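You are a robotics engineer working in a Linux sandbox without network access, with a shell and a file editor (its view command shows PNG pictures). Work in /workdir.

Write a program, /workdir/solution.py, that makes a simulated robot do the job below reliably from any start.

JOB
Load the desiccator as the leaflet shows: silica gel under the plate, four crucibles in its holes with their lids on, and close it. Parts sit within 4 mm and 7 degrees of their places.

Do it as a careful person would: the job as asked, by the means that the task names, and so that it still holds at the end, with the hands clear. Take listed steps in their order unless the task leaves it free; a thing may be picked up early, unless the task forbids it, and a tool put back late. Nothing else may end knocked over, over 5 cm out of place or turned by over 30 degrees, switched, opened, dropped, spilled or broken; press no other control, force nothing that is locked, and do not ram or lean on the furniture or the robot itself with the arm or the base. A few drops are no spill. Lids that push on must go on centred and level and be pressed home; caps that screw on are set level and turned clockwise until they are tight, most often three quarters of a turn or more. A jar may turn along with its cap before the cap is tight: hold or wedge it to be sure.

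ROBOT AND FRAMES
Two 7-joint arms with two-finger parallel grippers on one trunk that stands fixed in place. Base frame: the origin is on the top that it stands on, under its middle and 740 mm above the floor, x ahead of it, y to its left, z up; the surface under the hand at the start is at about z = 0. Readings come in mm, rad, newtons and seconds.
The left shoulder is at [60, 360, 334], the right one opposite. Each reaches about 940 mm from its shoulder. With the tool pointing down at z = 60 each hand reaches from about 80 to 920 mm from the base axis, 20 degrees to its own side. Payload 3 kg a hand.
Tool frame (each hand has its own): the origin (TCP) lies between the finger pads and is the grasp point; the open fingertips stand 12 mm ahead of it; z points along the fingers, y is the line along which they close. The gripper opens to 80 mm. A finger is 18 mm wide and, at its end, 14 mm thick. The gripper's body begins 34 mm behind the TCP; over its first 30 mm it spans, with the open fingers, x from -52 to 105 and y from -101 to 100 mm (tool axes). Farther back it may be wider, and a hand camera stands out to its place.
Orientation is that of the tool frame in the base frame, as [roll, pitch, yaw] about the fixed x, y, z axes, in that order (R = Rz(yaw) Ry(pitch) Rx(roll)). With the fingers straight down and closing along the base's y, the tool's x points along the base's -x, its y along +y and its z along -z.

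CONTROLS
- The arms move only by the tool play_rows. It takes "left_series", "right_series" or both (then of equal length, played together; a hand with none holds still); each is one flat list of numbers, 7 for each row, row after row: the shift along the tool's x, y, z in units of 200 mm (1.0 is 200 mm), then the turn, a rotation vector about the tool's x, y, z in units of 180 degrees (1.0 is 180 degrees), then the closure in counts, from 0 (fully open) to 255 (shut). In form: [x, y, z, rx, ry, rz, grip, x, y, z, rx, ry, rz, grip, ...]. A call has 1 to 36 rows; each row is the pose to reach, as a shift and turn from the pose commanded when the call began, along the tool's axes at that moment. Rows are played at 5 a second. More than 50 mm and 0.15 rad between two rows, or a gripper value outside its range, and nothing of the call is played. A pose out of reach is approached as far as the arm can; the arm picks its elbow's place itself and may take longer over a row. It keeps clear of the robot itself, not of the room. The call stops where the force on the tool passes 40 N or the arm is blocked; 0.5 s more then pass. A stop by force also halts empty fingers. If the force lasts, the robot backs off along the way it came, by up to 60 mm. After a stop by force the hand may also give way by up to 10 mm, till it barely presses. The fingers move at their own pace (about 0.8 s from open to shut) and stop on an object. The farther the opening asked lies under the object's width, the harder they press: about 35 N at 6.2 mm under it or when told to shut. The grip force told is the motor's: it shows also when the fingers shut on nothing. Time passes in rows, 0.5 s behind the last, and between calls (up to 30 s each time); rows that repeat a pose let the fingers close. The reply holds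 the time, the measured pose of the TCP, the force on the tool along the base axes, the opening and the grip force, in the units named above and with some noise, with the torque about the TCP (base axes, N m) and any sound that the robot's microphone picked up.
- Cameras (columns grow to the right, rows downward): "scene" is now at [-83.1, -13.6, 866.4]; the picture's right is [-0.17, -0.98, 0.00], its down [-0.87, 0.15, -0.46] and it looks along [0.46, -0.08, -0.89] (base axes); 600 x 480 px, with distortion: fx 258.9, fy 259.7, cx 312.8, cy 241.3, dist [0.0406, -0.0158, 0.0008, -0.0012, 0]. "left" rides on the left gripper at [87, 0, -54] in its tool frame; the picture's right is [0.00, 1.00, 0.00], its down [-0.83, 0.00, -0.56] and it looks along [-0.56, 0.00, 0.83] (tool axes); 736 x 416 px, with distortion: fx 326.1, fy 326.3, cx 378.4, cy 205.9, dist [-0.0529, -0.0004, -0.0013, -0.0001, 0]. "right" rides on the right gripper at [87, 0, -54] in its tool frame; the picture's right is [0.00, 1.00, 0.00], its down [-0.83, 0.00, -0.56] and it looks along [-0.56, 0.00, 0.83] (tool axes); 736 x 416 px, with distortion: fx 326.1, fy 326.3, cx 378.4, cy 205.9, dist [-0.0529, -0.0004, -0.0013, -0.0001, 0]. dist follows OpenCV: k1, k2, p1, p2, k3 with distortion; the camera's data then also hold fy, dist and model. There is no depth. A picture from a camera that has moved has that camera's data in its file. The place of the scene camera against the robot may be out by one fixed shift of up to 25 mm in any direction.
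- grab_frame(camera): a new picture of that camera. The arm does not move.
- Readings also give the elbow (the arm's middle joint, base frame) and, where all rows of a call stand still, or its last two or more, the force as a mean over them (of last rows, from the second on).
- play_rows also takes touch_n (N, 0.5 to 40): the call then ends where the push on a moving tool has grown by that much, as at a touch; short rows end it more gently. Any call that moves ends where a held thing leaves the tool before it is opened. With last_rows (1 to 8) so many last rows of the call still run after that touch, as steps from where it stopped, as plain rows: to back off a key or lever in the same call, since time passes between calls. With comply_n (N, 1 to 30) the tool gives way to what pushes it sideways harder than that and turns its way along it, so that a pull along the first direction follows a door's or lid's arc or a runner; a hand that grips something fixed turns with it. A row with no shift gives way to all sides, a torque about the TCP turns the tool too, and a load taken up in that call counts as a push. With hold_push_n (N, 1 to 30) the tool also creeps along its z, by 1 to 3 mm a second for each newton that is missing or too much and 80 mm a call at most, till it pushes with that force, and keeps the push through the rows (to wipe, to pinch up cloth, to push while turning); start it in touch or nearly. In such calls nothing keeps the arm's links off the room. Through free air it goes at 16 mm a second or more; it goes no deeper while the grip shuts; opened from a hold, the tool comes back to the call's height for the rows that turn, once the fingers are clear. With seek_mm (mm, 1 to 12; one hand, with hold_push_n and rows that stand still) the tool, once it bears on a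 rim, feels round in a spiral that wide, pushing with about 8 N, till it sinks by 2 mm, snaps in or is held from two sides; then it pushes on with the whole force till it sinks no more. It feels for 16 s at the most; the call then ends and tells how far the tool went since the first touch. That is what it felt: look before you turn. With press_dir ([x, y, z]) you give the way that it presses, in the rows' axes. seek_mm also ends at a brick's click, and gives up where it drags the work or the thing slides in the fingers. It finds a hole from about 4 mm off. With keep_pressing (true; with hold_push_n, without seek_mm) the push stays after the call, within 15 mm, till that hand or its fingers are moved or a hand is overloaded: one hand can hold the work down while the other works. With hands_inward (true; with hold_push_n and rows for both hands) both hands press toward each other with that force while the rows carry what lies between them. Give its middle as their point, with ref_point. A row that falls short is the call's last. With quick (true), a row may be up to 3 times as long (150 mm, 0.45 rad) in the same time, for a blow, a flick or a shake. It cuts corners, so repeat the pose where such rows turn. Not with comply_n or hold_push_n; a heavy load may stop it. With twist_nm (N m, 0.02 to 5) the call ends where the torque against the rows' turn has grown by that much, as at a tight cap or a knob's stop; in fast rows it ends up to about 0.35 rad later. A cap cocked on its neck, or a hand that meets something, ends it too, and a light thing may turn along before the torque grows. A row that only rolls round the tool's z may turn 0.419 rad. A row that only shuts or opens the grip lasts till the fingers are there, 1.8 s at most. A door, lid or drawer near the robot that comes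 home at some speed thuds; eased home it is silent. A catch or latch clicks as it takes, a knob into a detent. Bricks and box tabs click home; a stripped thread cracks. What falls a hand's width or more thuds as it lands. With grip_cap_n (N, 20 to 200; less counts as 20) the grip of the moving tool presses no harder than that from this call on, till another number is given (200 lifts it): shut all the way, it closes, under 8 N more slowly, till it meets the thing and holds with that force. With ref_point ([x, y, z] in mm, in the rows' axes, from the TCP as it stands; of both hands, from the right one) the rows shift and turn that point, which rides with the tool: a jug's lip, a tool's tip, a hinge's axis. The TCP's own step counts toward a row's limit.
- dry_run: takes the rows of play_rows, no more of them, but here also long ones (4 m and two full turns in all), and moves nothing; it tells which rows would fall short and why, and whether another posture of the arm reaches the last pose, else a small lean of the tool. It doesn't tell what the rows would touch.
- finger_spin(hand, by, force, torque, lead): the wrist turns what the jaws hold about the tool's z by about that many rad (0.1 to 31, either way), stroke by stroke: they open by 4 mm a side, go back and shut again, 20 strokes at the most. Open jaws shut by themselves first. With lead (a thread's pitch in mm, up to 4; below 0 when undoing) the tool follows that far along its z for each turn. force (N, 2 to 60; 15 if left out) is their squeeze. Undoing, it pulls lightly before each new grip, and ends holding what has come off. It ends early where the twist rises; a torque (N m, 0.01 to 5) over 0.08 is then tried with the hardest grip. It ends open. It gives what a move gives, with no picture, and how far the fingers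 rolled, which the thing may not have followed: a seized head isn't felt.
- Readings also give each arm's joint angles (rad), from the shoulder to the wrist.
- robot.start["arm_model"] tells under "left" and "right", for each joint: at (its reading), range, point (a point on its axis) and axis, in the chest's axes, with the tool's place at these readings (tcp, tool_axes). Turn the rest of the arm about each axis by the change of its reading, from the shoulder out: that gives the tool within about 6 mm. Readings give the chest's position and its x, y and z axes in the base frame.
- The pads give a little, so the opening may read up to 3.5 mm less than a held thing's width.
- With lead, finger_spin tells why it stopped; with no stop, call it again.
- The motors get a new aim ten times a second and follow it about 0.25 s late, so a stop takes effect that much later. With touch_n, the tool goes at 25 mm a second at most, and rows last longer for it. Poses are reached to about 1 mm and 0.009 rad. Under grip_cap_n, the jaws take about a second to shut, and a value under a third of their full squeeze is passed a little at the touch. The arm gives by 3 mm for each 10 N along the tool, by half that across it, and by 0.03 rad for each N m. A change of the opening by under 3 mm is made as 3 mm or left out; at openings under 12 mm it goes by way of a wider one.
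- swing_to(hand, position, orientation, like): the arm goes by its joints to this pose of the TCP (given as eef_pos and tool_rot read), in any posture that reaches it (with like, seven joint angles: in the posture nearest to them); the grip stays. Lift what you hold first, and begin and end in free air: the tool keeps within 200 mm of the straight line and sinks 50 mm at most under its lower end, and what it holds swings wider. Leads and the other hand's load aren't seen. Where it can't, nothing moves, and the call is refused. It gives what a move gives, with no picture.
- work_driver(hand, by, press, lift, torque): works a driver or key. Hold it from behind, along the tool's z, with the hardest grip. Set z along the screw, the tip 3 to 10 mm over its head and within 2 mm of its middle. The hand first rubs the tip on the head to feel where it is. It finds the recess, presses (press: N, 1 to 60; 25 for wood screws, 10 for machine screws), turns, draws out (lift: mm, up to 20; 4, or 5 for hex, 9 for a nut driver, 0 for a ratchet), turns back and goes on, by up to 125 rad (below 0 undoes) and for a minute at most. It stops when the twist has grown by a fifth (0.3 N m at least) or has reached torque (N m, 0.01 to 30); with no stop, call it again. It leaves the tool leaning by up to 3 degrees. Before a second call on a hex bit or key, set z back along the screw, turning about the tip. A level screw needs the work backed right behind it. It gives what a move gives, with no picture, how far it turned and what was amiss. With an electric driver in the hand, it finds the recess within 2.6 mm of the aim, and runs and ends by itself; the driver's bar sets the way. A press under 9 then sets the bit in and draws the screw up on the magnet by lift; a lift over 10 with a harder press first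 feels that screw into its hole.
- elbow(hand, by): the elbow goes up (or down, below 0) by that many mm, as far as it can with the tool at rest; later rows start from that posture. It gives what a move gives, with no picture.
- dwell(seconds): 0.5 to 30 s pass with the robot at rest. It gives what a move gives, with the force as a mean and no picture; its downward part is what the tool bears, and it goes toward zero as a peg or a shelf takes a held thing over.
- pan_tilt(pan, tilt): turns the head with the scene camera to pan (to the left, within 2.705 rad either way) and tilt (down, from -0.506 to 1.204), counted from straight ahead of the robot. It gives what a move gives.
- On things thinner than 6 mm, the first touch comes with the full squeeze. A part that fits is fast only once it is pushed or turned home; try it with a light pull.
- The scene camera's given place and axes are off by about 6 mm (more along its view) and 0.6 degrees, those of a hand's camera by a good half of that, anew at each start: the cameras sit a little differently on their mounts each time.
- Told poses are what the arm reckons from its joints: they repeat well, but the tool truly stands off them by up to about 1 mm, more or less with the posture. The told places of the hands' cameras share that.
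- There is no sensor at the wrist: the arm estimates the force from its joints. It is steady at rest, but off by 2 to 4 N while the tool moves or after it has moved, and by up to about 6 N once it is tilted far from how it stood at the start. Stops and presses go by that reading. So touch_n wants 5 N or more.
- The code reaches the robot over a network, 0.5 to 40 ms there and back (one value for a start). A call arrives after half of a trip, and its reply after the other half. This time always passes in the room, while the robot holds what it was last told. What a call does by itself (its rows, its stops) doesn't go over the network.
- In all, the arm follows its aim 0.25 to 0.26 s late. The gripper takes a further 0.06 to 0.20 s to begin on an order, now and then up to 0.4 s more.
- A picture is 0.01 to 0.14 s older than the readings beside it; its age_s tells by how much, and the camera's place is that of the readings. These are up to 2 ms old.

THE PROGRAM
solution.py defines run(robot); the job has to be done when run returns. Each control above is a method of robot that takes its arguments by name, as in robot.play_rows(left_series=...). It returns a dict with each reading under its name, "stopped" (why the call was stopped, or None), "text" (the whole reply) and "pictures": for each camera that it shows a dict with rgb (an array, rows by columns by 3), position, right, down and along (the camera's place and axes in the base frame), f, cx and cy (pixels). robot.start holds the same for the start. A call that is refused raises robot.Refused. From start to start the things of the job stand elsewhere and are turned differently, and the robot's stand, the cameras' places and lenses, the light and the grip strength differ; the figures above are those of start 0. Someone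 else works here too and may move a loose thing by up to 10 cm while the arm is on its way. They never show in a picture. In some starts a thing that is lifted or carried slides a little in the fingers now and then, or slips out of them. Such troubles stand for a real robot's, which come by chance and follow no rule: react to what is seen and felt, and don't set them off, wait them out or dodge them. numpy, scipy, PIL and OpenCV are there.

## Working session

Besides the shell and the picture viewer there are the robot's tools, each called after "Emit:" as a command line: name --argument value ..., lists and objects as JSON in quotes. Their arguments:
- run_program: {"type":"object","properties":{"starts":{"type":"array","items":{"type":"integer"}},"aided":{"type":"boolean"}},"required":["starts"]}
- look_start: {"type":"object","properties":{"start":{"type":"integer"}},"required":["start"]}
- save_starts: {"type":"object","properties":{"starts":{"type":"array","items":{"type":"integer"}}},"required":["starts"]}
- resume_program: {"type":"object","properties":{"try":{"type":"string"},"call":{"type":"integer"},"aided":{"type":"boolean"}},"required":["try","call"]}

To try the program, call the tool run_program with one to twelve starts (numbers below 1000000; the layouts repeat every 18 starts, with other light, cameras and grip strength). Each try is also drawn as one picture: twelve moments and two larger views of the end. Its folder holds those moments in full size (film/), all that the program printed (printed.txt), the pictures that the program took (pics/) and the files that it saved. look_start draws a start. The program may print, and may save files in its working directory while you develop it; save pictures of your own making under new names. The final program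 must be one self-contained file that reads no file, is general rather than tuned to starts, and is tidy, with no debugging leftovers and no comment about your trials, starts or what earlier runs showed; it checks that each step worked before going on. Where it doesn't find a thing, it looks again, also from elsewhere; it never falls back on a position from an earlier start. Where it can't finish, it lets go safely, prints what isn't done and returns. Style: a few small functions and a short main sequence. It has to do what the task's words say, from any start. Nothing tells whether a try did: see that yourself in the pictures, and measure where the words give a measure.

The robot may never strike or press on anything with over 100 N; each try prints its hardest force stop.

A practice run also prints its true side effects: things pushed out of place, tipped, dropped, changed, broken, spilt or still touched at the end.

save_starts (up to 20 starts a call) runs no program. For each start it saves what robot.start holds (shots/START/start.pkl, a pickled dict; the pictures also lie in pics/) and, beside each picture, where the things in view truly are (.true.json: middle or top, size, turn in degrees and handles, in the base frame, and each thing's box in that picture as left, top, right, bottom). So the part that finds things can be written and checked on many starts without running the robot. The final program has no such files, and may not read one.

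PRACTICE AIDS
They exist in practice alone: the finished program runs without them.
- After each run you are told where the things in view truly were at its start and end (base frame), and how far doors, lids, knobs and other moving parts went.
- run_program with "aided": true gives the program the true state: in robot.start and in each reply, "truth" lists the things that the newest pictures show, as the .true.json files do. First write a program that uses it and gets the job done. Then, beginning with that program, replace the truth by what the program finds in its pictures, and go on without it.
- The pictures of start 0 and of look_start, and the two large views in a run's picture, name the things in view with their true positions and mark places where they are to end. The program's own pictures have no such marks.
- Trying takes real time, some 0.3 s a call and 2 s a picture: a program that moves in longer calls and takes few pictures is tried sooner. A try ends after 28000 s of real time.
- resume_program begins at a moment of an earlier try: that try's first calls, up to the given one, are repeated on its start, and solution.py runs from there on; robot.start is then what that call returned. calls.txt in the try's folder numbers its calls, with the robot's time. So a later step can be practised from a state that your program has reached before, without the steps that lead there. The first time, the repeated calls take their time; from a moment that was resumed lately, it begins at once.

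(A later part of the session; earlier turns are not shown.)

```bash
cd /workdir && cat src/50_job.py
```

```text
# ---------------------------------------------------------------- handling

GRIP_N, TOUCH_N = 30, 6
LEANS = {0: 0, 15: 6, -15: 6, -30: 6, -45: 7, 27: 8, -56: 9}  # degrees, and what each costs: it means a second grasp
LOWEST = 61.  # of the TCP in the desiccator; below that the hand would sit on the flange
BOTH = dict.fromkeys(HANDS, 0)


def grasp_point(thing, axes):
    """Where the TCP goes so that the pads lie on the thing's axis."""
    reach_down = 9 * (abs(axes[2, 0]) + abs(axes[2, 2]))
    return thing.foot + max(thing.part.hold_z, thing.part.floor_z + reach_down) * thing.axes[:, 2] - 3 * axes[:, 2]


def grasp_ways(thing, yaws=None):
    """Ways along the tool's axis to a grasp, from well above or, at a cost, from close by."""
    if yaws is not None:
        choices = [(yaw, 0, 0) for yaw in yaws]
    elif thing.part.fallen:  # the fingers close across it, and the hand leans so that it has far to turn
        choices = [(thing.pose[5], lean, (lean - min(LEANS)) / 5) for lean in LEANS]
        choices += [(thing.pose[5] + np.pi, lean, (max(LEANS) - lean) / 5) for lean in LEANS]
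    else:
        choices = [(yaw, lean, cost) for lean, cost in LEANS.items() for yaw in YAWS]
    choices = [(pointing(yaw, np.radians(lean)), cost) for yaw, lean, cost in choices]
    return [Way(axes, grasp_point(thing, axes) - np.outer([back, back / 2, 0], axes[:, 2]), cost + extra)
            for axes, cost in choices for back, extra in ((CRUISE, 0), (60, 2))]


class Handler(Bench):
    """Takes things up and sets them down."""

    def grasp_cost(self, thing, hands, skip=()):
        return self.cost(hands, grasp_ways(thing), thing.part.width + 22, [thing, *skip])

    def close_in(self, thing, way):
        """Goes down a way to a grasp, looking again from afar and from close by. False if the thing has moved."""
        planned = thing.pose.copy()

        def still_there():
            return apart(thing.foot, planned) < 8 and not (thing.part.fallen and abs(thing.pose[5] - planned[5]) > .2)

        if not self.locate(self.view(), thing, LOOSE if self.within(thing) else LEVEL):
            raise Lost(f"the {thing.kind} is gone")
        if not still_there():
            return False
        self.move(grasp_point(thing, way.axes) - (thing.part.height - thing.part.hold_z + 26) * way.axes[:, 2], way.axes)
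        if not self.within(thing) and not (self.locate(self.view(), thing) and still_there()):
            return False
        return self.move(grasp_point(thing, way.axes), way.axes, step=5, touch_n=8)

    def pick(self, thing, hands, yaws=None):
        inside = self.within(thing)
        opening = thing.part.width + (thing.part.play if inside else 22)
        for _ in range(5):
            way = self.reach(hands, grasp_ways(thing, yaws), opening, self.desiccator() if inside else [thing])
            self.set_grip(opening)
            if self.close_in(thing, way):
                self.set_grip(0, grip_cap_n=GRIP_N)
                if abs(self.opening - thing.part.width) < 4:
                    position, axes = self.pose()
                    self.things.remove(thing)
                    self.held = thing.moved(-position @ axes, axes.T)
                    self.move([position + 15 * UP, way.points[0]], way.axes)
                    return
                self.set_grip(opening)
            self.move([self.pose()[0] - 20 * way.axes[:, 2], way.points[0]], way.axes)
        raise Lost(f"the {thing.kind} could not be grasped")

    def hang(self, axes):
        """From the TCP to the point under the held thing on which it would come down."""
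        thing = self.held.moved(0, axes)
        return thing.foot + (UP * (thing.part.hull @ thing.axes[2]).min() if thing.part.fallen else 0)

    def lower(self, spot, axes):
        """Takes the held thing straight down to a spot. False if it met something on the way."""
        end, inside = spot - self.hang(axes), apart(spot, self.bowl.foot) < 80
        self.move([[*end[:2], self.pose()[0][2] - 10], end + (115 - spot[2] if inside else 25) * UP], axes)
        end[2] = max(end[2], LOWEST * inside)
        if self.move(end + 4 * UP, axes, step=4, touch_n=TOUCH_N):
            self.move(end, axes, step=1, touch_n=TOUCH_N)
        return self.pose()[0][2] - end[2] < 2.3

    def release(self, z):
        """Lets go of the held thing, which is to come to rest at that height."""
        thing, self.held = self.held.moved(*self.pose()), None
        self.set_grip(thing.part.width + thing.part.play)
        thing.pose[2:5] = z, 0, 0
        self.things.append(thing)

    def withdraw(self):
        """Backs the hand up and out of the things."""
        position, axes = self.pose()
        if position[2] < 170:
            self.move([position - 25 * axes[:, 2], position - 25 * axes[:, 2] + (170 - position[2]) * UP], axes)

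    def set_aside(self):
        """Sets the held thing down on a free patch of the bench, as nearly upright as the hand can turn it."""
        held, spots = self.held, np.array([(x, y, 0.) for x in range(200, 640, 40) for y in range(-400, 401, 40)])
        room = np.minimum(self.room_gaps(spots + 20 * UP), post_gaps(spots, KEEP_OUT) - 40) - held.part.radius
        costs = np.maximum(70 - room, 0) / 10 + np.linalg.norm(spots - [400, 0, 0], axis=1) / 70
        lean = -np.arcsin(held.axes[0, 2]) - np.sign(held.axes[0, 0]) * held.part.fallen
        turns = [pointing(yaw, lean.clip(*np.radians([min(LEANS), max(LEANS)]))) for yaw in YAWS[::2]]
        ways = [Way(axes, spots[i] - self.hang(axes) + np.outer([100, 50, 0], UP), costs[i], spots[i])
                for i in np.flatnonzero(room > 20) for axes in turns]
        way = self.reach({self.active: 0}, ways, held.part.width + held.part.play)
        self.feel_held(self.view())
        self.lower(way.note, way.axes)
        self.release(0)
        self.withdraw()
        if held.part.fallen:
            self.survey()

    def slide_bowl(self, goal):
        """Takes the desiccator by its flange and slides it over the bench."""
        shift, opening = goal - self.bowl.foot, BOWL.width + 8
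        ways = []
        for side, yaw in product((1, -1), (1, -1)):
            flange = side * 85 * shift / np.linalg.norm(shift) + 91 * UP
            points = self.bowl.foot + flange + [CRUISE * UP, 0 * UP, shift]
            ways.append(Way(pointing(np.arctan2(shift[1], shift[0]) + yaw * np.pi / 2), points, 1 - side, flange))
        way = self.reach(BOTH, ways, opening, self.desiccator())
        self.set_grip(opening)
        if not self.locate(self.view(), self.bowl):
            raise Lost("the desiccator is gone")
        point = self.bowl.foot + way.note
        self.move(point + 30 * UP, way.axes)
        if self.move(point, way.axes, step=5, touch_n=8):
            self.set_grip(0, grip_cap_n=GRIP_N)
            self.move(point + shift, way.axes, step=2, touch_n=25)
            self.set_grip(opening)
        self.move(self.pose()[0] + CRUISE * UP, way.axes)
        self.locate(self.view(), self.bowl)

    def make_room(self, thing):
        """Clears the way to a thing: sets a neighbour aside, or else slides the desiccator a little away from it."""
        others = [other for other in self.things if other is not thing and other not in self.desiccator()]
        for other in sorted(others, key=lambda other: apart(other.foot, thing.foot) - other.part.radius)[:3]:
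            if max(self.grasp_cost(thing, BOTH, [other]), self.grasp_cost(other, BOTH)) < np.inf:
                self.pick(other, BOTH)
                return self.set_aside()
        spots = self.home + ring(40, 0, count=16)[:, :3]
        spots = spots[self.room_gaps(spots + 10 * UP, self.desiccator()) > BOWL.radius]
        goal = max(spots, key=lambda spot: apart(spot, thing.foot), default=self.bowl.foot)
        if apart(goal, self.bowl.foot) < 10:
            raise Stuck(f"no arm gets at the {thing.kind}")
        self.slide_bowl(goal)


# ---------------------------------------------------------------- the job

class Loader(Handler):
    """Puts the parts in their seats and checks them there."""

    def seat(self, step):
        """Where the foot of a step's part belongs, and the thing that it sits on."""
        part = STEPS[step]
        host = self.placed[1] if part is CRUCIBLE else self.placed[step - 4] if part is LID else self.bowl
        foot = host.foot + (host.axes @ HOLES[step - 2] if part is CRUCIBLE else 0)
        return np.r_[foot[:2], part.seat_z], host

    def seat_yaws(self, step):
        """Near the wall, the fingers only have room when they close along it."""
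        x, y, _ = self.seat(step)[0] - self.bowl.foot
        return np.arctan2(y, x) + np.array([0, np.pi]) if np.hypot(x, y) > 20 else YAWS

    def seat_ways(self, step, hang):
        """Ways from above the desiccator down to a seat, for a part whose foot lies at hang in the tool's frame."""
        ways = []
        for axes in map(pointing, self.seat_yaws(step)):
            end = self.seat(step)[0] - axes @ hang
            heights = [ABOVE - 40, 140, max(end[2], LOWEST)]
            ways.append(Way(axes, np.array([self.bowl.foot + ABOVE * UP] + [[*end[:2], z] for z in heights])))
        return ways

    def fetch(self, part, step):
        """Takes up such a part with the fingers straight down, in a hand that can take it to the step's seat."""
        ways = self.seat_ways(step, (part.hold_z + 3) * UP)
        costs = {hand: self.cost({hand: 0}, ways, part.width + part.play, self.desiccator()) for hand in HANDS}
        hands = {hand: min(cost - min(costs.values()), 8) for hand, cost in costs.items()}
        for _ in range(8):
            costs = {thing: self.grasp_cost(thing, hands) for thing in self.loose(part.kind)}
            if not costs:
                raise Lost(f"no {part.kind} is to be seen")
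            thing = min(costs, key=costs.get)
            if costs[thing] == np.inf:
                self.make_room(thing)
                continue
            self.pick(thing, hands)
            if hands[self.active] < 8 and thing.part is part and self.held.axes[2, 2] < -.99:
                return
            self.set_aside()
        raise Stuck(f"no hand can take a {part.kind} to its place")

    def look_in(self, step):
        """A picture from above the desiccator, with the desiccator and the host of a step's part measured in it."""
        view = self.view()
        if not self.locate(view, self.bowl):
            raise Lost("the desiccator is gone")
        host = self.seat(step)[1]
        if host is not self.bowl:
            self.locate(view, host, (1, 1, 0, 0, 0, .05))
        return view

    def levelled(self, axes):
        """These tool axes, leaned a little if the held part would otherwise come down askew."""
        thing = self.held.moved(0, axes)
        if thing.tilt * thing.part.radius < 1.8:
            return axes
        return cv2.Rodrigues(thing.pose[3:] * [-1, -1, 0] * min(1, .09 / thing.tilt))[0] @ axes

    def put_in(self, step):
        """Seats the held part and lets go of it. If it does not go in, it is set aside for a fresh grasp."""
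        opening = self.held.part.width + self.held.part.play
        for _ in range(3):
            way = self.reach({self.active: 0}, self.seat_ways(step, self.held.foot), opening, self.desiccator())
            self.feel_held(self.look_in(step))
            if apart(self.bowl.foot, way.points[0]) > 8:
                continue
            seated = self.lower(self.seat(step)[0], self.levelled(way.axes))
            if seated:
                self.release(STEPS[step].seat_z)
            self.withdraw()
            self.move(way.points[0], way.axes)
            if seated:
                return
        self.set_aside()

    def sits(self, thing, step):
        """Whether a part in the desiccator is well within 4 mm and 7 degrees of its seat."""
        if not self.active or np.linalg.norm(self.pose()[0] - self.bowl.foot - ABOVE * UP) > 20:
            self.hover(BOTH)
        for _ in range(2):
            view = self.look_in(step)
            thing.pose[2:5] = thing.part.seat_z, 0, 0
            seen = self.locate(view, thing, LOOSE)
            if seen and thing.tilt < np.radians(5) and abs(thing.foot[2] - thing.part.seat_z) < 3:
                thing.pose[2:5] = thing.part.seat_z, 0, 0
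                fit([view], thing, LEVEL, self.scene(), (2, 1))
                if thing.part is CRUCIBLE:  # it can only be this low in a hole, so it shows how the plate is turned
                    x, y, _ = thing.foot - self.placed[1].foot
                    self.placed[1].pose[5] = np.arctan2(y, x) - (step - 2) * np.pi / 2
                if apart(thing.foot, self.seat(step)[0]) < 3:
                    return True
            posture = self.joints(self.active)
            self.swing(np.r_[posture[:6], posture[6] + (2 if posture[6] < -.8 else -2)])
        if not seen:
            self.things.remove(thing)
            raise Lost(f"the {thing.kind} does not show in the desiccator")
        return False

    def centre(self, tin):
        """The fingers cannot reach the tin on the desiccator's floor, so it is drawn along with a crucible's foot."""
        self.fetch(CRUCIBLE, 0)
        for _ in range(4):
            way = self.reach({self.active: 0}, self.seat_ways(0, self.held.foot), 45, self.desiccator())
            view = self.look_in(0)
            self.feel_held(view)
            miss = (self.bowl.foot - tin.foot) * [1, 1, 0] if self.locate(view, tin) else 0 * UP
            if np.linalg.norm(miss) < 2:
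                break
            self.lower(tin.foot + (TIN.height - 2.5) * UP, way.axes)
            position, axes = self.pose()
            self.move(position + miss * (1 + 3 / np.linalg.norm(miss)) - .7 * UP, axes, step=2)
            self.move([self.pose()[0] + 30 * UP, way.points[0]], axes)
        self.set_aside()

    def load(self, step):
        """Sees to it that a step's part sits in its seat."""
        part = STEPS[step]
        self.placed.pop(step, None)
        for _ in range(8):
            try:
                thing = next(filter(self.within, self.loose(part.kind)), None)
                if thing and self.sits(thing, step):
                    self.placed[step] = thing
                    return
                if thing and part is TIN:
                    self.centre(thing)
                    continue
                if thing:
                    self.pick(thing, BOTH, self.seat_yaws(step))
                else:
                    self.fetch(part, step)
                self.put_in(step)
            except Lost:
                self.withdraw()
                self.set_grip(30)
                self.survey()
                if self.missing(part.kind) and not any(map(self.within, self.loose(part.kind))):
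                    self.things.append(standing(part, self.seat(step)[0]))
        raise Stuck(f"the {part.kind} would not go into its place")

    def get_ready(self):
        for self.active in HANDS:
            position, axes = self.pose()
            self.grip[self.active] = 160
            self.move([*position[:2], 450], axes, step=40)
        for self.active in HANDS:
            self.park()

    def stand_down(self):
        """Sets down whatever is still held and takes the hands away."""
        with suppress(Stuck, Lost):
            if self.held:
                self.withdraw()
                self.set_aside()
        with suppress(Stuck, Lost):
            if self.active:
                self.withdraw()
                self.park()


# Each crucible is looked at again before the lids go on, and each lid before the cover.
ORDER = [0, 1, 2, 3, 4, 5, 2, 3, 4, 6, 7, 8, 9, 6, 7, 8, 10]


def run(robot):
    loader = Loader(robot)
    try:
        loader.get_ready()
        loader.survey()
        for step in ORDER:
            loader.load(step)
        print("The desiccator is loaded and closed.")
    except (Stuck, robot.Refused) as why:
        left = [part.kind for step, part in enumerate(STEPS) if step not in loader.placed]
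        print(f"Stopped: {why}. Not in place: {', '.join(left)}.")
    loader.stand_down()
```

```bash
cd /workdir && cat dev/build.sh dev/sum.sh dev/trace.py dev/probe_tip.py dev/test_fallen.py dev/test_survey.py dev/vis.py dev/plan.py dev/data.py; ls runs | tail -30
```

```text
cd /workdir; if [ "$1" = final ]; then cat src/*.py > solution.py; else cat src/*.py dev/trace.py > solution.py; fi; python -c "import solution" && wc -l src/*.py | tail -1
for d in $(ls -d /workdir/runs/$1_* | sort -V); do echo "== $(basename $d)"; grep -E '^(!!|END|CRASH|survey|Trace|  File|[A-Za-z]*Error)' $d/out.txt | cut -c1-${2:-170}; done


# ======== development tracing
import time as _time, pickle as _pickle, traceback as _tb
_KIND={'glass desiccator':'bowl','silica gel tin':'tin','porcelain plate':'plate','crucible':'crucible','crucible lid':'lid','desiccator lid':'cover'}
_run = run
def _name(t): return t.kind + ('/%.0f' % np.degrees(t.part.fallen) if t.part.fallen else '')
def run(robot):
    np.set_printoptions(precision=1, suppress=True, linewidth=200)
    out = open('out.txt', 'w'); LOG = []; stack = []; state = {}; spent = {}; t0 = _time.time()
    def P(*a): print(*a, file=out, flush=True)
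    grab = robot.grab_frame
    class Robot:
        def __getattr__(self, k):
            f = getattr(robot, k)
            if k not in ('play_rows', 'swing_to', 'dry_run'): return f
            def g(**a):
                t = _time.time()
                try: return f(**a)
                finally: spent[k] = spent.get(k, 0) + _time.time() - t; state['n'] = state.get('n', 0) + 1
            return g
        def grab_frame(self, camera):
            t = _time.time(); r = grab(camera=camera); spent['pic'] = spent.get('pic', 0) + _time.time() - t; state['n'] = state.get('n', 0) + 1; A = state['A']
            state['truth'] = r.get('truth', [])
            LOG.append(dict(tag='/'.join(stack), hand=camera, pic={k: v for k, v in r['pictures'][camera].items() if k != 'rgb'}, truth=state['truth'],
                read={k: v for k, v in A.read.items() if k not in ('pictures', 'truth', 'arm_model')}, mounts={h: m.copy() for h, m in A.mounts.items()},
                things=[(_name(t), t.pose.copy()) for t in A.things], leaflet=A.leaflet and A.leaflet.pose.copy(), held=A.held and (_name(A.held), A.held.pose.copy())))
            return r
    def true(thing):
        c = [t for t in state.get('truth', []) if _KIND.get(t['name']) == thing.kind]
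        mid = thing.foot + thing.axes[:, 2] * thing.part.height / 2
        return min(c, key=lambda t: np.linalg.norm(t['centre'] - mid)) if c else None
    def err(thing):
        t = true(thing); return t and (thing.foot + thing.axes[:, 2] * thing.part.height / 2 - t['centre'], t['tilt'])
    def wrap(name, after=None):
        f = getattr(Loader, name)
        def g(A, *a, **k):
            state['A'] = A; stack.append(name + ''.join(':' + x.kind for x in a if isinstance(x, Thing)))
            try: r = f(A, *a, **k)
            except (Lost, Stuck, robot.Refused) as e:
                if not getattr(e, 'told', 0): e.told = 1; P('!!', type(e).__name__, str(e)[:150], '/'.join(stack), A.active and A.pose()[0], 't%.0f' % A.read['clock'], 'pic', len(LOG) - 1, 'call', state.get('n'))
                raise
            finally: stack.pop()
            if after: after(A, r, *a, **k)
            return r
        setattr(Loader, name, g)
    def called(A, r, control, **k):
        if r['stopped'] and 'as was asked' not in r['stopped']: P('!! STOP', control, r['stopped'][:90], '/'.join(stack), A.pose()[0], 't%.0f' % r['clock'])
    def surveyed(A, r, *a):
        P('survey t%.0f' % A.read['clock'], len(A.things), 'pic', len(LOG) - 1, 'call', state['n'], ' '.join('%s(%d,%d)%s' % (t.kind[:2], *t.foot[:2], ' FALLEN%.0f yaw %.0f' % tuple(np.degrees([t.part.fallen, t.pose[5]])) if t.part.fallen else '') for t in A.things if t.part.fallen), [(t['name'], t['centre'], t['tilt'], t['yaw']) for t in {t['name'] + str(t['centre']): t for l in LOG[-6:] for t in l['truth'] if t['tilt'] > 10 and t['name'] in _KIND}.values()])
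    def sat(A, r, thing, step):
        t, h = true(thing), true(A.seat(step)[1]); seat = A.seat(step)[0]
        tr = t and h and (np.array(t['centre']) - h['centre'] - (seat - A.seat(step)[1].foot))[:2]
        bad = t and h and (np.linalg.norm(tr) > 3.6 or t['tilt'] > 6)
        if state.get('sat') != id(thing) and id(thing) in state.setdefault('seen', set()) and r and not bad: return
        state.setdefault('seen', set()).add(id(thing)); state['sat'] = id(thing); state.setdefault('keep', []).append(thing)
        P('!! BAD' if bad and r else '  ' if r else '!! no', 'sits', step, thing.kind, thing.foot - seat, 'tilt %.0f' % np.degrees(thing.tilt), 'true', tr, t and t['tilt'], 'pic', len(LOG) - 1)
    def lowered(A, r, foot, axes, *a):
        P('  ' if r else '!! miss', 'lower', A.held.kind, 'dz %.1f' % (A.pose()[0][2] + A.hang(A.pose()[1])[2] - foot[2]), 'touch' if A.read['stopped'] else '', 'held', A.held.foot, np.degrees(A.held.axes[:2, 2]), state.get('helderr'))
    def felt(A, r, view):
        e = err(A.held.moved(*A.pose())); b = err(A.bowl)
        state['helderr'] = e and b and ((e[0] - b[0]) @ A.pose()[1], e[1])
    def closed(A, r, thing, way):
        if not r: P('!! close_in', thing.kind, thing.foot, A.read['stopped'] and 'touch', 'pic', len(LOG) - 1)
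    def picked(A, r, thing, *a, **k):
        P('pick', _name(thing), thing.foot, A.active[0], 'lean %.0f' % np.degrees(-np.arcsin(A.held.axes[0, 2])), 'w%.1f' % A.opening, 't%.0f' % A.read['clock'])
    hooks = dict(call=called, survey=surveyed, sits=sat, lower=lowered, feel_held=felt, close_in=closed, pick=picked,
                 calibrate=lambda A, r, v: P('mounts', *[np.r_[m[:3], np.degrees(m[3:])] for m in A.mounts.values()]),
                 slide_bowl=lambda A, r, g: P('!! slid', g, A.bowl.foot, err(A.bowl)), make_room=lambda A, r, t: P('!! made room', t.kind, t.foot), centre=lambda A, r, t: P('!! centred', t.foot - A.bowl.foot))
    for name in ('call survey sits lower feel_held close_in pick calibrate centre put_in set_aside fetch reach load get_ready look_in slide_bowl make_room').split():
        if hasattr(Loader, name): wrap(name, hooks.get(name))
    try: _run(Robot())
    except Exception: P('CRASH', _tb.format_exc()); raise
    finally:
        _pickle.dump(LOG, open('log.pkl', 'wb')); A = state['A']
        P('END placed', len(A.placed), 't%.0f' % A.read['clock'], 'real %.0f cpu %.0f' % (_time.time() - t0, _time.process_time()), {k: round(v) for k, v in spent.items()}, 'pics', len(LOG))

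import dataclasses as _dc
_PROF = {'tin': (57, [(29, -12), (29, 12)]), 'crucible': (37, [(10.5, -22), (19.75, 15)]), 'lid': (43, [(22, -3.6), (22, 3.6), (5.5, 20)])}
_survey = Loader.survey
def _tip(A, thing):
    if thing.part.fallen:
        part = _dc.replace(thing.part, hull=thing.part.hull * [-1, -1, 1], fallen=1.45); yaws = [thing.pose[5] + np.pi]
    else:
        part = _dc.replace(fallen(thing.kind, 0, *_PROF[thing.kind]), fallen=1.45); yaws = YAWS[::2]
        if thing.kind == 'lid': part = _dc.replace(part, width=10.9, hold_z=20.5, floor_z=11.5)
    thing.part = part
    def c(y): thing.pose[5] = y; return A.grasp_cost(thing, BOTH)
    thing.pose[5] = min(yaws, key=c)
    A.pick(thing, BOTH); A.set_aside()
def _probe(A):
    if getattr(A, 'probing', 0): return
    _survey(A)
    if hasattr(A, 'probing'): return
    A.probing = 1
    for kind in ('tin', 'crucible', 'crucible', 'lid'):
        with suppress(Stuck, Lost): _tip(A, min([t for t in A.loose(kind) if not t.part.fallen], key=lambda t: A.grasp_cost(t, BOTH)))
    _survey(A)
    if STAGE > 1:
        for kind in ('tin', 'crucible'):
            with suppress(Stuck, Lost, StopIteration): _tip(A, next(t for t in A.loose(kind) if t.part.fallen))
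        _survey(A)
    A.probing = 0
    if STOP: raise Stuck('probe done')
Loader.survey = _probe
import sys,time; sys.path.insert(0,'/workdir/dev')
from vis import *
def test(d,sl):
    L=log('/workdir/runs/'+d)[sl]; V=[view(l) for l in L]; T={}
    for l in L:
        for t in truth(l): T[t.kind,tuple(np.round(t.foot[:2],-1))]=t
    T=list(T.values()); sc=[t for t in T if t.t['tilt']<10]
    print(d,len(V),'truth',[(t.kind,t.t['centre'],t.t['tilt'],t.t['yaw']) for t in T if t.t['tilt']>=10])
    for parts in FALLEN:
        t0=time.time(); F=find(V,parts,sc)
        print('   ',parts[0].kind,'%.0fs'%(time.time()-t0),[(round(np.degrees(f.part.fallen)),f.foot[:2].round().tolist(),round(np.degrees(f.pose[5])),np.round(match(V,f,sc,3),2).tolist()) for f in F],flush=True)
if __name__=='__main__':
    for a in sys.argv[1:]:
        d,i=a.split(':'); test(d,slice(int(i),int(i)+6))
import sys,time; sys.path.insert(0,'/workdir/dev')
from vis import *
for d in runs(*sys.argv[1:]):
    L=[l for l in log(d) if l['tag']!='scene']; t0=time.time()
    mounts={h:np.zeros(6) for h in HANDS}
    V=[view(l,mounts) for l in L[:12]]
    T={}
    for l in L[:12]:
        for t in truth(l): T[t.kind,tuple(np.round(t.foot[:2],-1))]=t
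    T=list(T.values())
    lf=find_large(V[:6],LEAFLET,[]); tl=next(t for t in T if t.kind=='leaflet')
    ev=lf and match(V[:6],lf,[],25)
    bowl=find_large(V[:6],BOWL,[lf]); eb=match(V[:6],bowl,[lf],25)
    fit(V, bowl, LEVEL, [lf], (12,5,2,1), [(m,MOUNT) for m in mounts.values()]+[(v.sway,SWAY) for v in V])
    fit(V[:6], lf, LEVEL, [], (12, 5, 2))
    things=[bowl]
    for kind in ("cover", "plate", "tin", "crucible", "lid"):
        things+=find(V[:6],[PARTS[kind]],things+[lf])
    errs=[min(apart(t.foot,u.foot) for u in T if u.kind==t.kind) for t in things]
    print(d.split('/')[-1],len(things),'maxerr %.1f'%max(errs),'leaflet',lf.foot-tl.foot,np.degrees(lf.pose[5]-tl.pose[5]).round(1),'ev %.2f'%((ev[0]-.6)*ev[1]),'evb %.2f'%((eb[0]-.6)*eb[1]),'t %.0f'%(time.time()-t0),flush=True)
    sc=things+[lf]
    for u in T:
        if u.kind!='leaflet' and not any(t.kind==u.kind and apart(t.foot,u.foot)<10 for t in things):
            g=copy(u); m6=match(V[:6],g,sc,6); fit(V[:6],g,LEVEL,sc,(5,2))
            print('   missing',u.kind,u.foot,'m6',np.round(m6,2),'m3',np.round(match(V[:6],g,sc,3),2),'guessed',[int(any(apart(x.foot,u.foot)<8 for x in v.guesses(u.part,sc))) for v in V[:6]],'vis',[round(match([v],g,sc,3)[1],1) for v in V[:6]],'sh',[round(match([v],g,sc,3)[0],1) for v in V[:6]],'blue',[int(v.shows_gel(u,[])) for v in V[:6]])
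import sys,glob; sys.path.insert(0,'/workdir/dev')
import data
from data import runs,log,sheet,KIND
exec(''.join(open(f).read() for f in sorted(glob.glob('/workdir/src/[012]*.py'))))

PARTS={p.kind:p for p in (LEAFLET,BOWL,COVER,PLATE,TIN,CRUCIBLE,LID)}; PARTS.update({'%s/%.0f'%(p.kind,np.degrees(p.fallen)):p for p in sum(FALLEN,[])})
def upright(k,foot,yaw=0.): return standing(PARTS[k],foot,yaw)
np.set_printoptions(precision=2,suppress=True,linewidth=170)
def balls_of(read,hand):
    out=[MAST,[(x,y,z,r) for x,y,r,top in FEET for z in np.arange(top-r*.5,0,-50)]]
    for h in HANDS:
        c,r=arm_balls(h,np.array(read[h+'_joint angles']),[finger_balls(read[h+'_grip_width'])])
        b=np.c_[c,r]
        if h==hand:
            p=np.array(read[h+'_eef_pos']); ax=Rotation.from_euler('xyz',read[h+'_tool_rot']).as_matrix()
            f=finger_balls(read[h+'_grip_width']); b=np.vstack([b[:MIDDLE],np.c_[p+f[:,:3]@ax.T,f[:,3]+2]])
        out.append(b)
    return np.vstack(out)
def view(l,mounts=None):
    v=View(data.pic(l),(mounts or l['mounts'])[l['hand']],balls_of(l['read'],l['hand'])); v.l=l; return v
def toolpose(l):
    h=l['hand']; return np.array(l['read'][h+'_eef_pos']),Rotation.from_euler('xyz',l['read'][h+'_tool_rot']).as_matrix()
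def mapped(l): return [Thing(PARTS[k],p.copy()) for k,p in l['things']]
def truth(l):
    out=[]
    for t in l['truth']:
        k=KIND.get(t['name'])
        if k=='leaflet':
            a=np.radians(t['yaw']+90); th=upright(k,np.r_[np.array(t['centre'][:2])-96.5*np.array([np.cos(a),np.sin(a)]),0],a)
        elif k:
            f=np.array(t['centre'],float)-PARTS[k].height/2*UP
            if f[2]<2: f[2]=0
            th=upright(k,f,np.radians(t['yaw']+45))
        else: continue
        th.t=t; out.append(th)
    return out
def copy(t): return Thing(t.part,t.pose.copy())
def draw(v,things,scene,scale=2,crop=None,reach=1):
    im=cv2.resize(np.ascontiguousarray(v.picture['rgb']),None,fx=scale,fy=scale,interpolation=cv2.INTER_CUBIC)
    for t in things:
        loc,found,_,s,o=v.snap(t,reach,scene)
        for u,si,oi in zip(v.project(t.foot+loc@t.axes.T),s,o):
            cv2.circle(im,tuple(int(x) for x in np.round((u+.5)*scale-.5)),1,(0,255,0) if si>FAINT and abs(oi)<1.2 else (255,0,0),-1)
    if crop: im=im[max(0,crop[1]*scale):crop[3]*scale,max(0,crop[0]*scale):crop[2]*scale]
    return im
def around(v,p,r): 
    u=v.project(np.array(p,float)).astype(int); return [u[0]-r,u[1]-r,u[0]+r,u[1]+r]
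def calibrated(L):
    mounts={h:np.zeros(6) for h in HANDS}
    V=[view(l,mounts) for l in L[1:13]]
    b=next(copy(t) for l in L[1:13] for t in truth(l) if t.kind=='bowl'); b0=b.pose.copy()
    fit(V,b,LEVEL,[],(10,5,2,1),[(m,MOUNT) for m in mounts.values()]+[(v.sway,SWAY) for v in V])
    return mounts,V,b,b0
YAWS = np.radians(np.arange(-180, 180, 15))
import sys,pickle,time,types,glob; sys.path[:0]=['/workdir/dev']
exec(''.join(open(f).read() for f in sorted(glob.glob('/workdir/src/*.py'))))
from layouts import layout

PARTS={p.kind:p for p in (LEAFLET,BOWL,COVER,PLATE,TIN,CRUCIBLE,LID)}; PARTS.update({'%s/%.0f'%(p.kind,np.degrees(p.fallen)):p for p in sum(FALLEN,[])})
def upright(k,foot,yaw=0.): return standing(PARTS[k],foot,yaw)
np.set_printoptions(precision=1,suppress=True,linewidth=170)
def make(s):
    st=pickle.load(open(f'/workdir/shots/{s}/start.pkl','rb'))
    A=Loader(types.SimpleNamespace(start=st))
    for k,p,y in layout(s):
        if k=='leaflet':
            a=np.radians(y+90); A.leaflet=upright(k,np.r_[np.array(p)-96.5*np.array([np.cos(a),np.sin(a)]),0],a)
        else:
            A.things.append(upright(k,[*p,0]))
            if k=='bowl': A.bowl=A.things[-1]
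    for h in HANDS: A.read[h+'_joint angles']=REST
    return A
if __name__=='__main__':
  for s in map(int,sys.argv[1:]):
    A=make(s); out=[]
    for kind in ('tin','plate','crucible','lid','cover'):
        for t in [t for t in A.things if t.kind==kind]:
            r=next(A.ranked(BOTH,grasp_ways(t),t.part.width+22,[t]),None)
            out.append('%s(%d,%d):'%(kind[:2],*t.foot[:2])+('BLOCKED' if not r else '%.0f%s'%(r[0],r[1][0])))
        A.things=[t for t in A.things if t.kind!=kind]
    print(s,'bowl',A.bowl.foot[:2],len(out),' '.join(out),flush=True)
def from_log(l):
    A=Loader(types.SimpleNamespace(start=l['read'])); A.things=[Thing(PARTS[k],p.copy()) for k,p in l['things']]
    A.bowl=next(t for t in A.things if t.kind=='bowl'); A.leaflet=Thing(LEAFLET,l['leaflet']); A.active=l['hand']; A.held=l['held'] and Thing(PARTS[l['held'][0]],l['held'][1]); A.mounts=l['mounts']
    return A
import pickle,glob,os,numpy as np,cv2
KIND={'glass desiccator':'bowl','silica gel tin':'tin','porcelain plate':'plate','crucible':'crucible','crucible lid':'lid','desiccator lid':'cover','leaflet':'leaflet'}
def runs(*ids):
    return sorted(sum([glob.glob('/workdir/runs/%s_*'%i) for i in ids],[]),key=lambda d:(d.split('/')[-1][:3],int(d.split('start')[-1])))
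def log(d):
    L=pickle.load(open(d+'/log.pkl','rb'))
    fs=sorted((f for f in glob.glob(d+'/pics/*.png') if not os.path.basename(f).startswith('000')),key=lambda f:int(os.path.basename(f).split('_')[0]))
    assert len(fs)==len(L),(d,len(fs),len(L))
    for l,f in zip(L,fs): l['file']=f; l.pop('png',None)
    return L
def pic(l):
    return dict(l['pic'],rgb=cv2.imread(l['file'])[...,::-1].copy())
def sheet(ims,cols,out='/tmp/a.png',scale=1.,labels=None):
    ims=[cv2.resize(i,None,fx=scale,fy=scale,interpolation=cv2.INTER_AREA if scale<1 else cv2.INTER_CUBIC) if scale!=1 else i.copy() for i in ims]
    h=max(i.shape[0] for i in ims); w=max(i.shape[1] for i in ims)
    M=np.zeros((h*((len(ims)+cols-1)//cols),w*cols,3),np.uint8)
    for k,i in enumerate(ims):
        if i.ndim==2: i=np.dstack([i]*3)
        i=np.ascontiguousarray(i)
        if labels: cv2.putText(i,str(labels[k]),(2,11),0,.38,(255,255,0),1)
        M[k//cols*h:k//cols*h+i.shape[0],k%cols*w:k%cols*w+i.shape[1]]=i
    cv2.imwrite(out,M[...,::-1])
014_start3
014_start7
014_start9
015_start1
015_start10
015_start11
015_start13
015_start14
015_start17
015_start2
015_start5
016_start19
016_start20
016_start29
016_start30
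016_start33
016_start35
017_start0
017_start1
018_start0
018_start1
019_start0
019_start1
019_start2
019_start3
019_start4
019_start5
020_start11
020_start14
020_start7
```

View /workdir/start0/pics/000_scene.png

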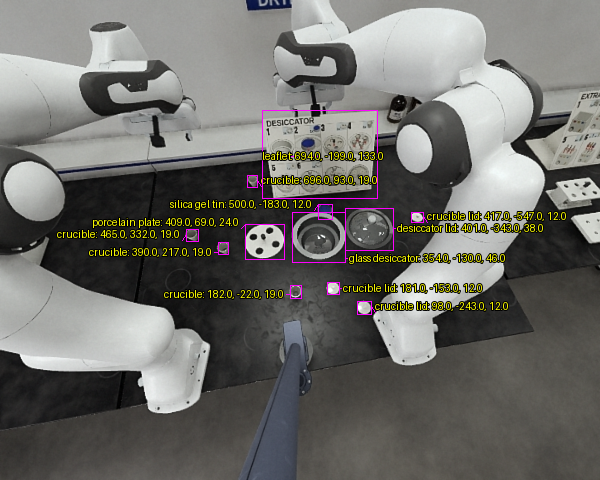

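```bash
cd /workdir && bash dev/build.sh && cp -r src old/src_ctx4
```

```text
 1103 total
```

Emit:
run_program --starts '[5,6,7,8,9,10]' --aided true

```text
start 5: the program ran to its end; ended at 421 s after 315 calls; force stops 0; side effects: none; picture: runs/021_start5/film.png
truly, at the start (base frame, mm): glass desiccator middle [349.0, -54.0, 46.0], turned 83.0 degrees; silica gel tin middle [177.0, 140.0, 12.0], turned 71.0 degrees; porcelain plate middle [407.0, 196.0, 24.0], turned 85.0 degrees; crucible middle [206.0, 232.0, 19.0], turned -29.0 degrees; crucible lid middle [521.0, 47.0, 12.0], turned -5.0 degrees; crucible middle [283.0, 132.0, 19.0], turned -6.0 degrees; crucible lid middle [136.0, 6.0, 12.0], turned -77.0 degrees; crucible middle [628.0, 264.0, 19.0], turned 28.0 degrees; crucible lid middle [419.0, -397.0, 12.0], turned -175.0 degrees; crucible middle [219.0, 306.0, 19.0], turned -19.0 degrees; crucible lid middle [126.0, -190.0, 12.0], turned -108.0 degrees; desiccator lid middle [455.0, -265.0, 38.0], turned 90.0 degrees; leaflet middle [690.0, -95.0, 133.0], turned -91.0 degrees
truly, at the end (base frame, mm): glass desiccator middle [349.0, -54.0, 46.0], turned 84.0 degrees; porcelain plate middle [348.0, -54.0, 66.0], turned 86.0 degrees; crucible lid middle [317.0, -19.0, 75.0], turned -37.0 degrees; crucible middle [313.0, -85.0, 50.0], turned -116.0 degrees; crucible lid middle [314.0, -86.0, 75.0], turned -81.0 degrees; crucible middle [379.0, -89.0, 51.0], turned -5.0 degrees; crucible lid middle [379.0, -89.0, 75.0], turned -119.0 degrees; crucible middle [317.0, -19.0, 50.0], turned 124.0 degrees; crucible lid middle [383.0, -23.0, 75.0], turned -170.0 degrees; desiccator lid middle [349.0, -54.0, 130.0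], turned 90.0 degrees
The desiccator is loaded and closed.

start 6: the program ran to its end; ended at 489 s after 356 calls; force stops 0; side effects: none; picture: runs/021_start6/film.png
truly, at the start (base frame, mm): glass desiccator middle [350.0, -130.0, 46.0], turned 90.0 degrees; silica gel tin middle [514.0, -108.0, 12.0], turned -30.0 degrees; porcelain plate middle [432.0, 133.0, 24.0], turned 81.0 degrees; crucible middle [215.0, -81.0, 19.0], turned 39.0 degrees; crucible middle [649.0, 167.0, 19.0], turned -171.0 degrees; crucible middle [377.0, 327.0, 19.0], turned 155.0 degrees; crucible lid middle [293.0, -290.0, 12.0], turned 158.0 degrees; crucible middle [209.0, 157.0, 19.0], turned -88.0 degrees; crucible lid middle [217.0, -275.0, 12.0], turned -142.0 degrees; desiccator lid middle [436.0, -451.0, 38.0], turned -178.0 degrees; leaflet middle [683.0, -142.0, 133.0], turned -91.0 degrees
truly, at the end (base frame, mm): glass desiccator middle [350.0, -131.0, 46.0], turned 89.0 degrees; porcelain plate middle [351.0, -132.0, 66.0], turned 87.0 degrees; crucible lid middle [382.0, -168.0, 75.0], turned 31.0 degrees; crucible lid middle [316.0, -164.0, 75.0], turned -62.0 degrees; crucible lid middle [320.0, -97.0, 75.0], turned 20.0 degrees; crucible middle [320.0, -97.0, 51.0], turned 61.0 degrees; crucible lid middle [386.0, -101.0, 75.0], turned -100.0 degrees; desiccator lid middle [350.0, -131.0, 130.0], turned -148.0 degrees
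The desiccator is loaded and closed.

start 7: the program ran to its end; ended at 430 s after 313 calls; force stops 0; side effects: none; picture: runs/021_start7/film.png
truly, at the start (base frame, mm): glass desiccator middle [414.0, -58.0, 46.0], turned 178.0 degrees; silica gel tin middle [525.0, 215.0, 12.0], turned 62.0 degrees; porcelain plate middle [327.0, 187.0, 24.0], turned 89.0 degrees; crucible middle [166.0, 167.0, 19.0], turned 84.0 degrees; crucible lid middle [205.0, 5.0, 12.0], turned -134.0 degrees; crucible middle [331.0, 441.0, 19.0], turned -135.0 degrees; crucible lid middle [488.0, -424.0, 12.0], turned -83.0 degrees; crucible middle [186.0, 234.0, 19.0], turned -136.0 degrees; crucible lid middle [211.0, -213.0, 12.0], turned -157.0 degrees; crucible middle [435.0, 384.0, 19.0], turned -79.0 degrees; crucible lid middle [276.0, -331.0, 12.0], turned -149.0 degrees; desiccator lid middle [426.0, -263.0, 38.0], turned 90.0 degrees; leaflet middle [704.0, -33.0, 133.0], turned -96.0 degrees
truly, at the end (base frame, mm): glass desiccator middle [413.0, -57.0, 46.0], turned 178.0 degrees; porcelain plate middle [415.0, -55.0, 66.0], turned -15.0 degrees; crucible middle [392.0, -15.0, 50.0], turned -143.0 degrees; crucible lid middle [456.0, -31.0, 75.0], turned -53.0 degrees; crucible middle [374.0, -79.0, 51.0], turned -122.0 degrees; crucible lid middle [391.0, -14.0, 75.0], turned 139.0 degrees; crucible lid middle [439.0, -96.0, 75.0], turned -169.0 degrees; crucible lid middle [375.0, -77.0, 75.0], turned -121.0 degrees; desiccator lid middle [413.0, -56.0, 130.0], turned 90.0 degrees
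The desiccator is loaded and closed.

start 8: the program ran to its end; ended at 493 s after 359 calls; force stops 0; side effects: none; picture: runs/021_start8/film.png
truly, at the start (base frame, mm): glass desiccator middle [251.0, -141.0, 46.0], turned -88.0 degrees; silica gel tin middle [182.0, 46.0, 12.0], turned -49.0 degrees; porcelain plate middle [449.0, 113.0, 24.0], turned 178.0 degrees; crucible middle [398.0, -16.0, 19.0], turned 137.0 degrees; crucible lid middle [521.0, -129.0, 12.0], turned -2.0 degrees; crucible middle [611.0, 198.0, 19.0], turned -92.0 degrees; crucible lid middle [423.0, -145.0, 12.0], turned 131.0 degrees; crucible middle [223.0, 174.0, 19.0], turned 64.0 degrees; crucible lid middle [269.0, -374.0, 12.0], turned -91.0 degrees; crucible middle [313.0, 256.0, 19.0], turned 126.0 degrees; crucible lid middle [175.0, -294.0, 12.0], turned 39.0 degrees; desiccator lid middle [441.0, -363.0, 38.0], turned 93.0 degrees; leaflet middle [684.0, -88.0, 133.0], turned -93.0 degrees
truly, at the end (base frame, mm): glass desiccator middle [269.0, -103.0, 46.0], turned -89.0 degrees; porcelain plate middle [267.0, -104.0, 66.0], turned 178.0 degrees; crucible lid middle [300.0, -72.0, 75.0], turned -170.0 degrees; crucible middle [235.0, -69.0, 51.0], turned -109.0 degrees; crucible lid middle [235.0, -70.0, 75.0], turned -125.0 degrees; crucible lid middle [232.0, -136.0, 75.0], turned -20.0 degrees; crucible lid middle [299.0, -139.0, 75.0], turned -49.0 degrees; desiccator lid middle [269.0, -103.0, 130.0], turned 93.0 degrees
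The desiccator is loaded and closed.

start 9: the program ran to its end; ended at 482 s after 354 calls; force stops 0; side effects: none; picture: runs/021_start9/film.png
truly, at the start (base frame, mm): glass desiccator middle [410.0, -65.0, 46.0], turned -178.0 degrees; silica gel tin middle [92.0, -98.0, 12.0], turned -2.0 degrees; porcelain plate middle [435.0, 136.0, 24.0], turned 85.0 degrees; crucible middle [115.0, 27.0, 19.0], turned -165.0 degrees; crucible lid middle [206.0, -116.0, 12.0], turned -39.0 degrees; crucible middle [448.0, 280.0, 19.0], turned 83.0 degrees; crucible lid middle [258.0, -416.0, 12.0], turned -120.0 degrees; crucible middle [330.0, 289.0, 19.0], turned -154.0 degrees; crucible lid middle [393.0, -505.0, 12.0], turned 92.0 degrees; crucible middle [119.0, 118.0, 19.0], turned -112.0 degrees; crucible lid middle [82.0, -182.0, 12.0], turned -170.0 degrees; desiccator lid middle [409.0, -353.0, 38.0], turned 82.0 degrees; leaflet middle [674.0, -26.0, 133.0], turned -89.0 degrees
truly, at the end (base frame, mm): glass desiccator middle [409.0, -65.0, 46.0], turned -179.0 degrees; porcelain plate middle [411.0, -67.0, 66.0], turned 116.0 degrees; crucible lid middle [426.0, -23.0, 75.0], turned 60.0 degrees; crucible lid middle [455.0, -82.0, 75.0], turned -6.0 degrees; crucible middle [366.0, -52.0, 51.0], turned 20.0 degrees; crucible lid middle [396.0, -112.0, 75.0], turned 76.0 degrees; crucible lid middle [365.0, -52.0, 75.0], turned -127.0 degrees; desiccator lid middle [410.0, -64.0, 130.0], turned -173.0 degrees
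The desiccator is loaded and closed.

start 10: the program ran to its end; ended at 601 s after 440 calls; force stops 0; side effects: none; picture: runs/021_start10/film.png
truly, at the start (base frame, mm): glass desiccator middle [341.0, -103.0, 46.0], turned 96.0 degrees; silica gel tin middle [197.0, 65.0, 12.0], turned -82.0 degrees; porcelain plate middle [396.0, 129.0, 24.0], turned -1.0 degrees; crucible middle [522.0, 141.0, 19.0], turned -49.0 degrees; crucible lid middle [128.0, -173.0, 12.0], turned 152.0 degrees; crucible middle [140.0, 184.0, 19.0], turned -60.0 degrees; crucible lid middle [204.0, -301.0, 12.0], turned -83.0 degrees; crucible middle [257.0, 322.0, 19.0], turned -24.0 degrees; crucible lid middle [324.0, -561.0, 12.0], turned 25.0 degrees; crucible middle [369.0, 300.0, 19.0], turned 91.0 degrees; desiccator lid middle [382.0, -362.0, 38.0], turned 111.0 degrees; leaflet middle [633.0, -199.0, 133.0], turned -85.0 degrees; bottle cap middle [875.0, -592.0, 197.0], turned -102.0 degrees
truly, at the end (base frame, mm): glass desiccator middle [339.0, -103.0, 46.0], turned 94.0 degrees; porcelain plate middle [338.0, -104.0, 66.0], turned -4.0 degrees; crucible lid middle [373.0, -74.0, 75.0], turned -2.0 degrees; crucible lid middle [369.0, -139.0, 75.0], turned 108.0 degrees; crucible lid middle [307.0, -69.0, 75.0], turned 129.0 degrees; crucible middle [307.0, -69.0, 51.0], turned -122.0 degrees; crucible lid middle [304.0, -134.0, 75.0], turned 110.0 degrees; desiccator lid middle [339.0, -103.0, 130.0], turned 111.0 degrees
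The desiccator is loaded and closed.
```

```bash
cd /workdir && bash dev/sum.sh 021 200; cat runs/021_start8/out.txt | cut -c1-200
```

```text
== 021_start5
survey t69 12 pic 11 call 52  []
END placed 11 t421 real 361 cpu 22 {'play_rows': 166, 'swing_to': 120, 'dry_run': 3, 'pic': 39} pics 65
== 021_start6
survey t62 12 pic 11 call 49  []
END placed 11 t489 real 442 cpu 33 {'play_rows': 196, 'swing_to': 147, 'dry_run': 5, 'pic': 54} pics 71
== 021_start7
survey t61 12 pic 11 call 49  []
!! close_in plate [351.9 151.8   0. ] None pic 17
END placed 11 t430 real 360 cpu 20 {'play_rows': 167, 'swing_to': 125, 'dry_run': 3, 'pic': 40} pics 64
== 021_start8
survey t65 12 pic 11 call 50  []
!! slid [ 270.7 -102.2    0. ] [ 269.7 -103.     0. ] (array([0.7, 0. , 0. ]), 0)
!! made room lid [ 175.6 -294.     0. ]
!! miss lower lid dz 2.6 touch held [11.   0.5 23.8] [-26.   0.] (array([-2. , -0.4, -2.1]), 0)
END placed 11 t494 real 482 cpu 35 {'play_rows': 234, 'swing_to': 142, 'dry_run': 5, 'pic': 63} pics 73
== 021_start9
survey t60 12 pic 11 call 49  []
END placed 11 t482 real 432 cpu 32 {'play_rows': 191, 'swing_to': 149, 'dry_run': 4, 'pic': 49} pics 71
== 021_start10
survey t60 12 pic 11 call 49  []
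!! no sits 0 tin [9.6 2.5 0. ] tilt 0 true [10.  2.] 0 pic 16
!! centred [-2.2  0.   6. ]
!! miss lower lid dz 3.2 touch held [ 3.4 -1.4 20.6] [2.1 3.8] (array([ 3.3, -0.2, -3.4]), 0)
!! miss lower lid dz 3.9 touch held [ 3.5 -1.6 20.2] [2.2 4. ] (array([ 3.6,  0.2, -4.5]), 2)
!! miss lower lid dz 2.7 touch held [ 3.  -1.3 21.4] [1.9 3. ] (array([ 2.8, -0.1, -3.1]), 2)
END placed 11 t601 real 567 cpu 37 {'play_rows': 285, 'swing_to': 170, 'dry_run': 4, 'pic': 62} pics 83
mounts [ 0.3 -1.8  4.9 -0.3 -0.1  0.1] [ 2.3 -2.4  2.2 -0.2  0.2 -0.1]
survey t65 12 pic 11 call 50  []
pick tin [181.5  47.4   0. ] l lean 0 w56.8 t87
   lower tin dz 28.1  held [-0.   0.  26.7] [-0.3  0.1] (array([ 0.8, -0.7, -1.1]), 0)
   sits 0 tin [0.3 0.4 0. ] tilt 0 true [1. 0.] 0 pic 15
pick plate [448.5 113.8   0. ] l lean 0 w17.1 t115
   lower plate dz 0.3  held [ 0.1  0.1 42. ] [ 0.1 -0. ] (array([-0.8, -0.6, -0.2]), 0)
   sits 1 plate [ 0.4 -0.1  0. ] tilt 0 true [1. 0.] 0 pic 19
pick crucible [397.6 -15.8   0. ] l lean -0 w38.6 t144
   lower crucible dz 0.6  held [-1.   0.  34.3] [ 0.7 -0.4] (array([ 1. , -1.1, -0.2]), 0)
   sits 2 crucible [-0. -0.  0.] tilt 0 true [-0.1 -0.3] 0 pic 23
pick crucible [610.1 199.    0. ] l lean 0 w37.7 t171
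   lower crucible dz 0.3  held [-2.   0.2 34.1] [ 0.9 -0.2] (array([0.3, 0.4, 0.9]), 0)
   sits 3 crucible [ 0.2 -0.2  0. ] tilt 0 true [-0.3  0.3] 1 pic 27
pick crucible [222.5 175.4   0. ] l lean -30 w38.6 t197
   lower crucible dz 0.4  held [-16.5   0.2  30. ] [28.3  0.5] (array([0.3, 1.1, 0.7]), 0)
pick crucible [401.    0.6   0. ] l lean -0 w38.0 t226
   lower crucible dz 0.5  held [ 0.7  0.4 34.2] [ 0.8 -0.8] (array([ 0.5, -0.5,  0.6]), 0)
   sits 4 crucible [0.4 0.4 0. ] tilt 0 true [-0.5 -0.1] 0 pic 34
pick crucible [311.7 257.    0. ] l lean -30 w38.0 t254
   lower crucible dz 0.4  held [-16.1   0.3  30.1] [28.5  0.2] (array([0.8, 0.9, 0.8]), 0)
pick crucible [400.4   0.8   0. ] l lean -0 w38.3 t283
   lower crucible dz 0.4 touch held [ 0.3  0.2 34.4] [0.6 0.2] (array([-0.7,  0.4,  0.5]), 0)
   sits 5 crucible [-0.1  0.1  0. ] tilt 0 true [-0.1  0.3] 0 pic 41
pick lid [ 522.1 -127.9    0. ] l lean 0 w11.0 t316
   lower lid dz 0.5  held [ 2.  -0.3 23.3] [-0.9 -1.2] (array([ 0.2, -0.7, -0.7]), 0)
   sits 6 lid [-1.1 -0.7  0. ] tilt 0 true [-1. -1.] 0 pic 48
pick lid [ 423.3 -144.6    0. ] l lean 0 w10.7 t343
   lower lid dz 0.3  held [ 0.9  0.1 23.8] [ 2.8 -0.4] (array([ 1. , -0.6,  0.4]), 0)
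   sits 7 lid [ 0.1 -0.3  0. ] tilt 0 true [0. 0.] 0 pic 52
pick lid [ 269.6 -373.3    0. ] l lean 0 w10.7 t370
   lower lid dz -0.0  held [-1.2  0.1 24. ] [ 2.2 -0. ] (array([1. , 0.3, 0.1]), 0)
   sits 8 lid [-0.1  0.2  0. ] tilt 0 true [0. 0.] 0 pic 56
!! slid [ 270.7 -102.2    0. ] [ 269.7 -103.     0. ] (array([0.7, 0. , 0. ]), 0)
!! made room lid [ 175.6 -294.     0. ]
pick lid [ 175.5 -294.1    0. ] l lean 27 w10.7 t425
!! miss lower lid dz 2.6 touch held [11.   0.5 23.8] [-26.   0.] (array([-2. , -0.4, -2.1]), 0)
pick lid [440.1   0.4   0. ] l lean 0 w11.0 t446
   lower lid dz 0.6  held [ 0.2  0.  22.9] [3.2 0. ] (array([ 0.1, -0.2, -0.1]), 0)
   sits 9 lid [-0.1 -0.4  0. ] tilt 0 true [ 0. -1.] 0 pic 65
pick cover [ 441.3 -362.     0. ] r lean 0 w33.3 t478
   lower cover dz -0.2  held [ 0.5 -1.  69.6] [-0.7 -0.2] (array([-0.6,  0. ,  0.6]), 1)
   sits 10 cover [-0.1  0.2  0. ] tilt 0 true [0. 0.] 0 pic 72
END placed 11 t494 real 482 cpu 35 {'play_rows': 234, 'swing_to': 142, 'dry_run': 5, 'pic': 63} pics 73
```

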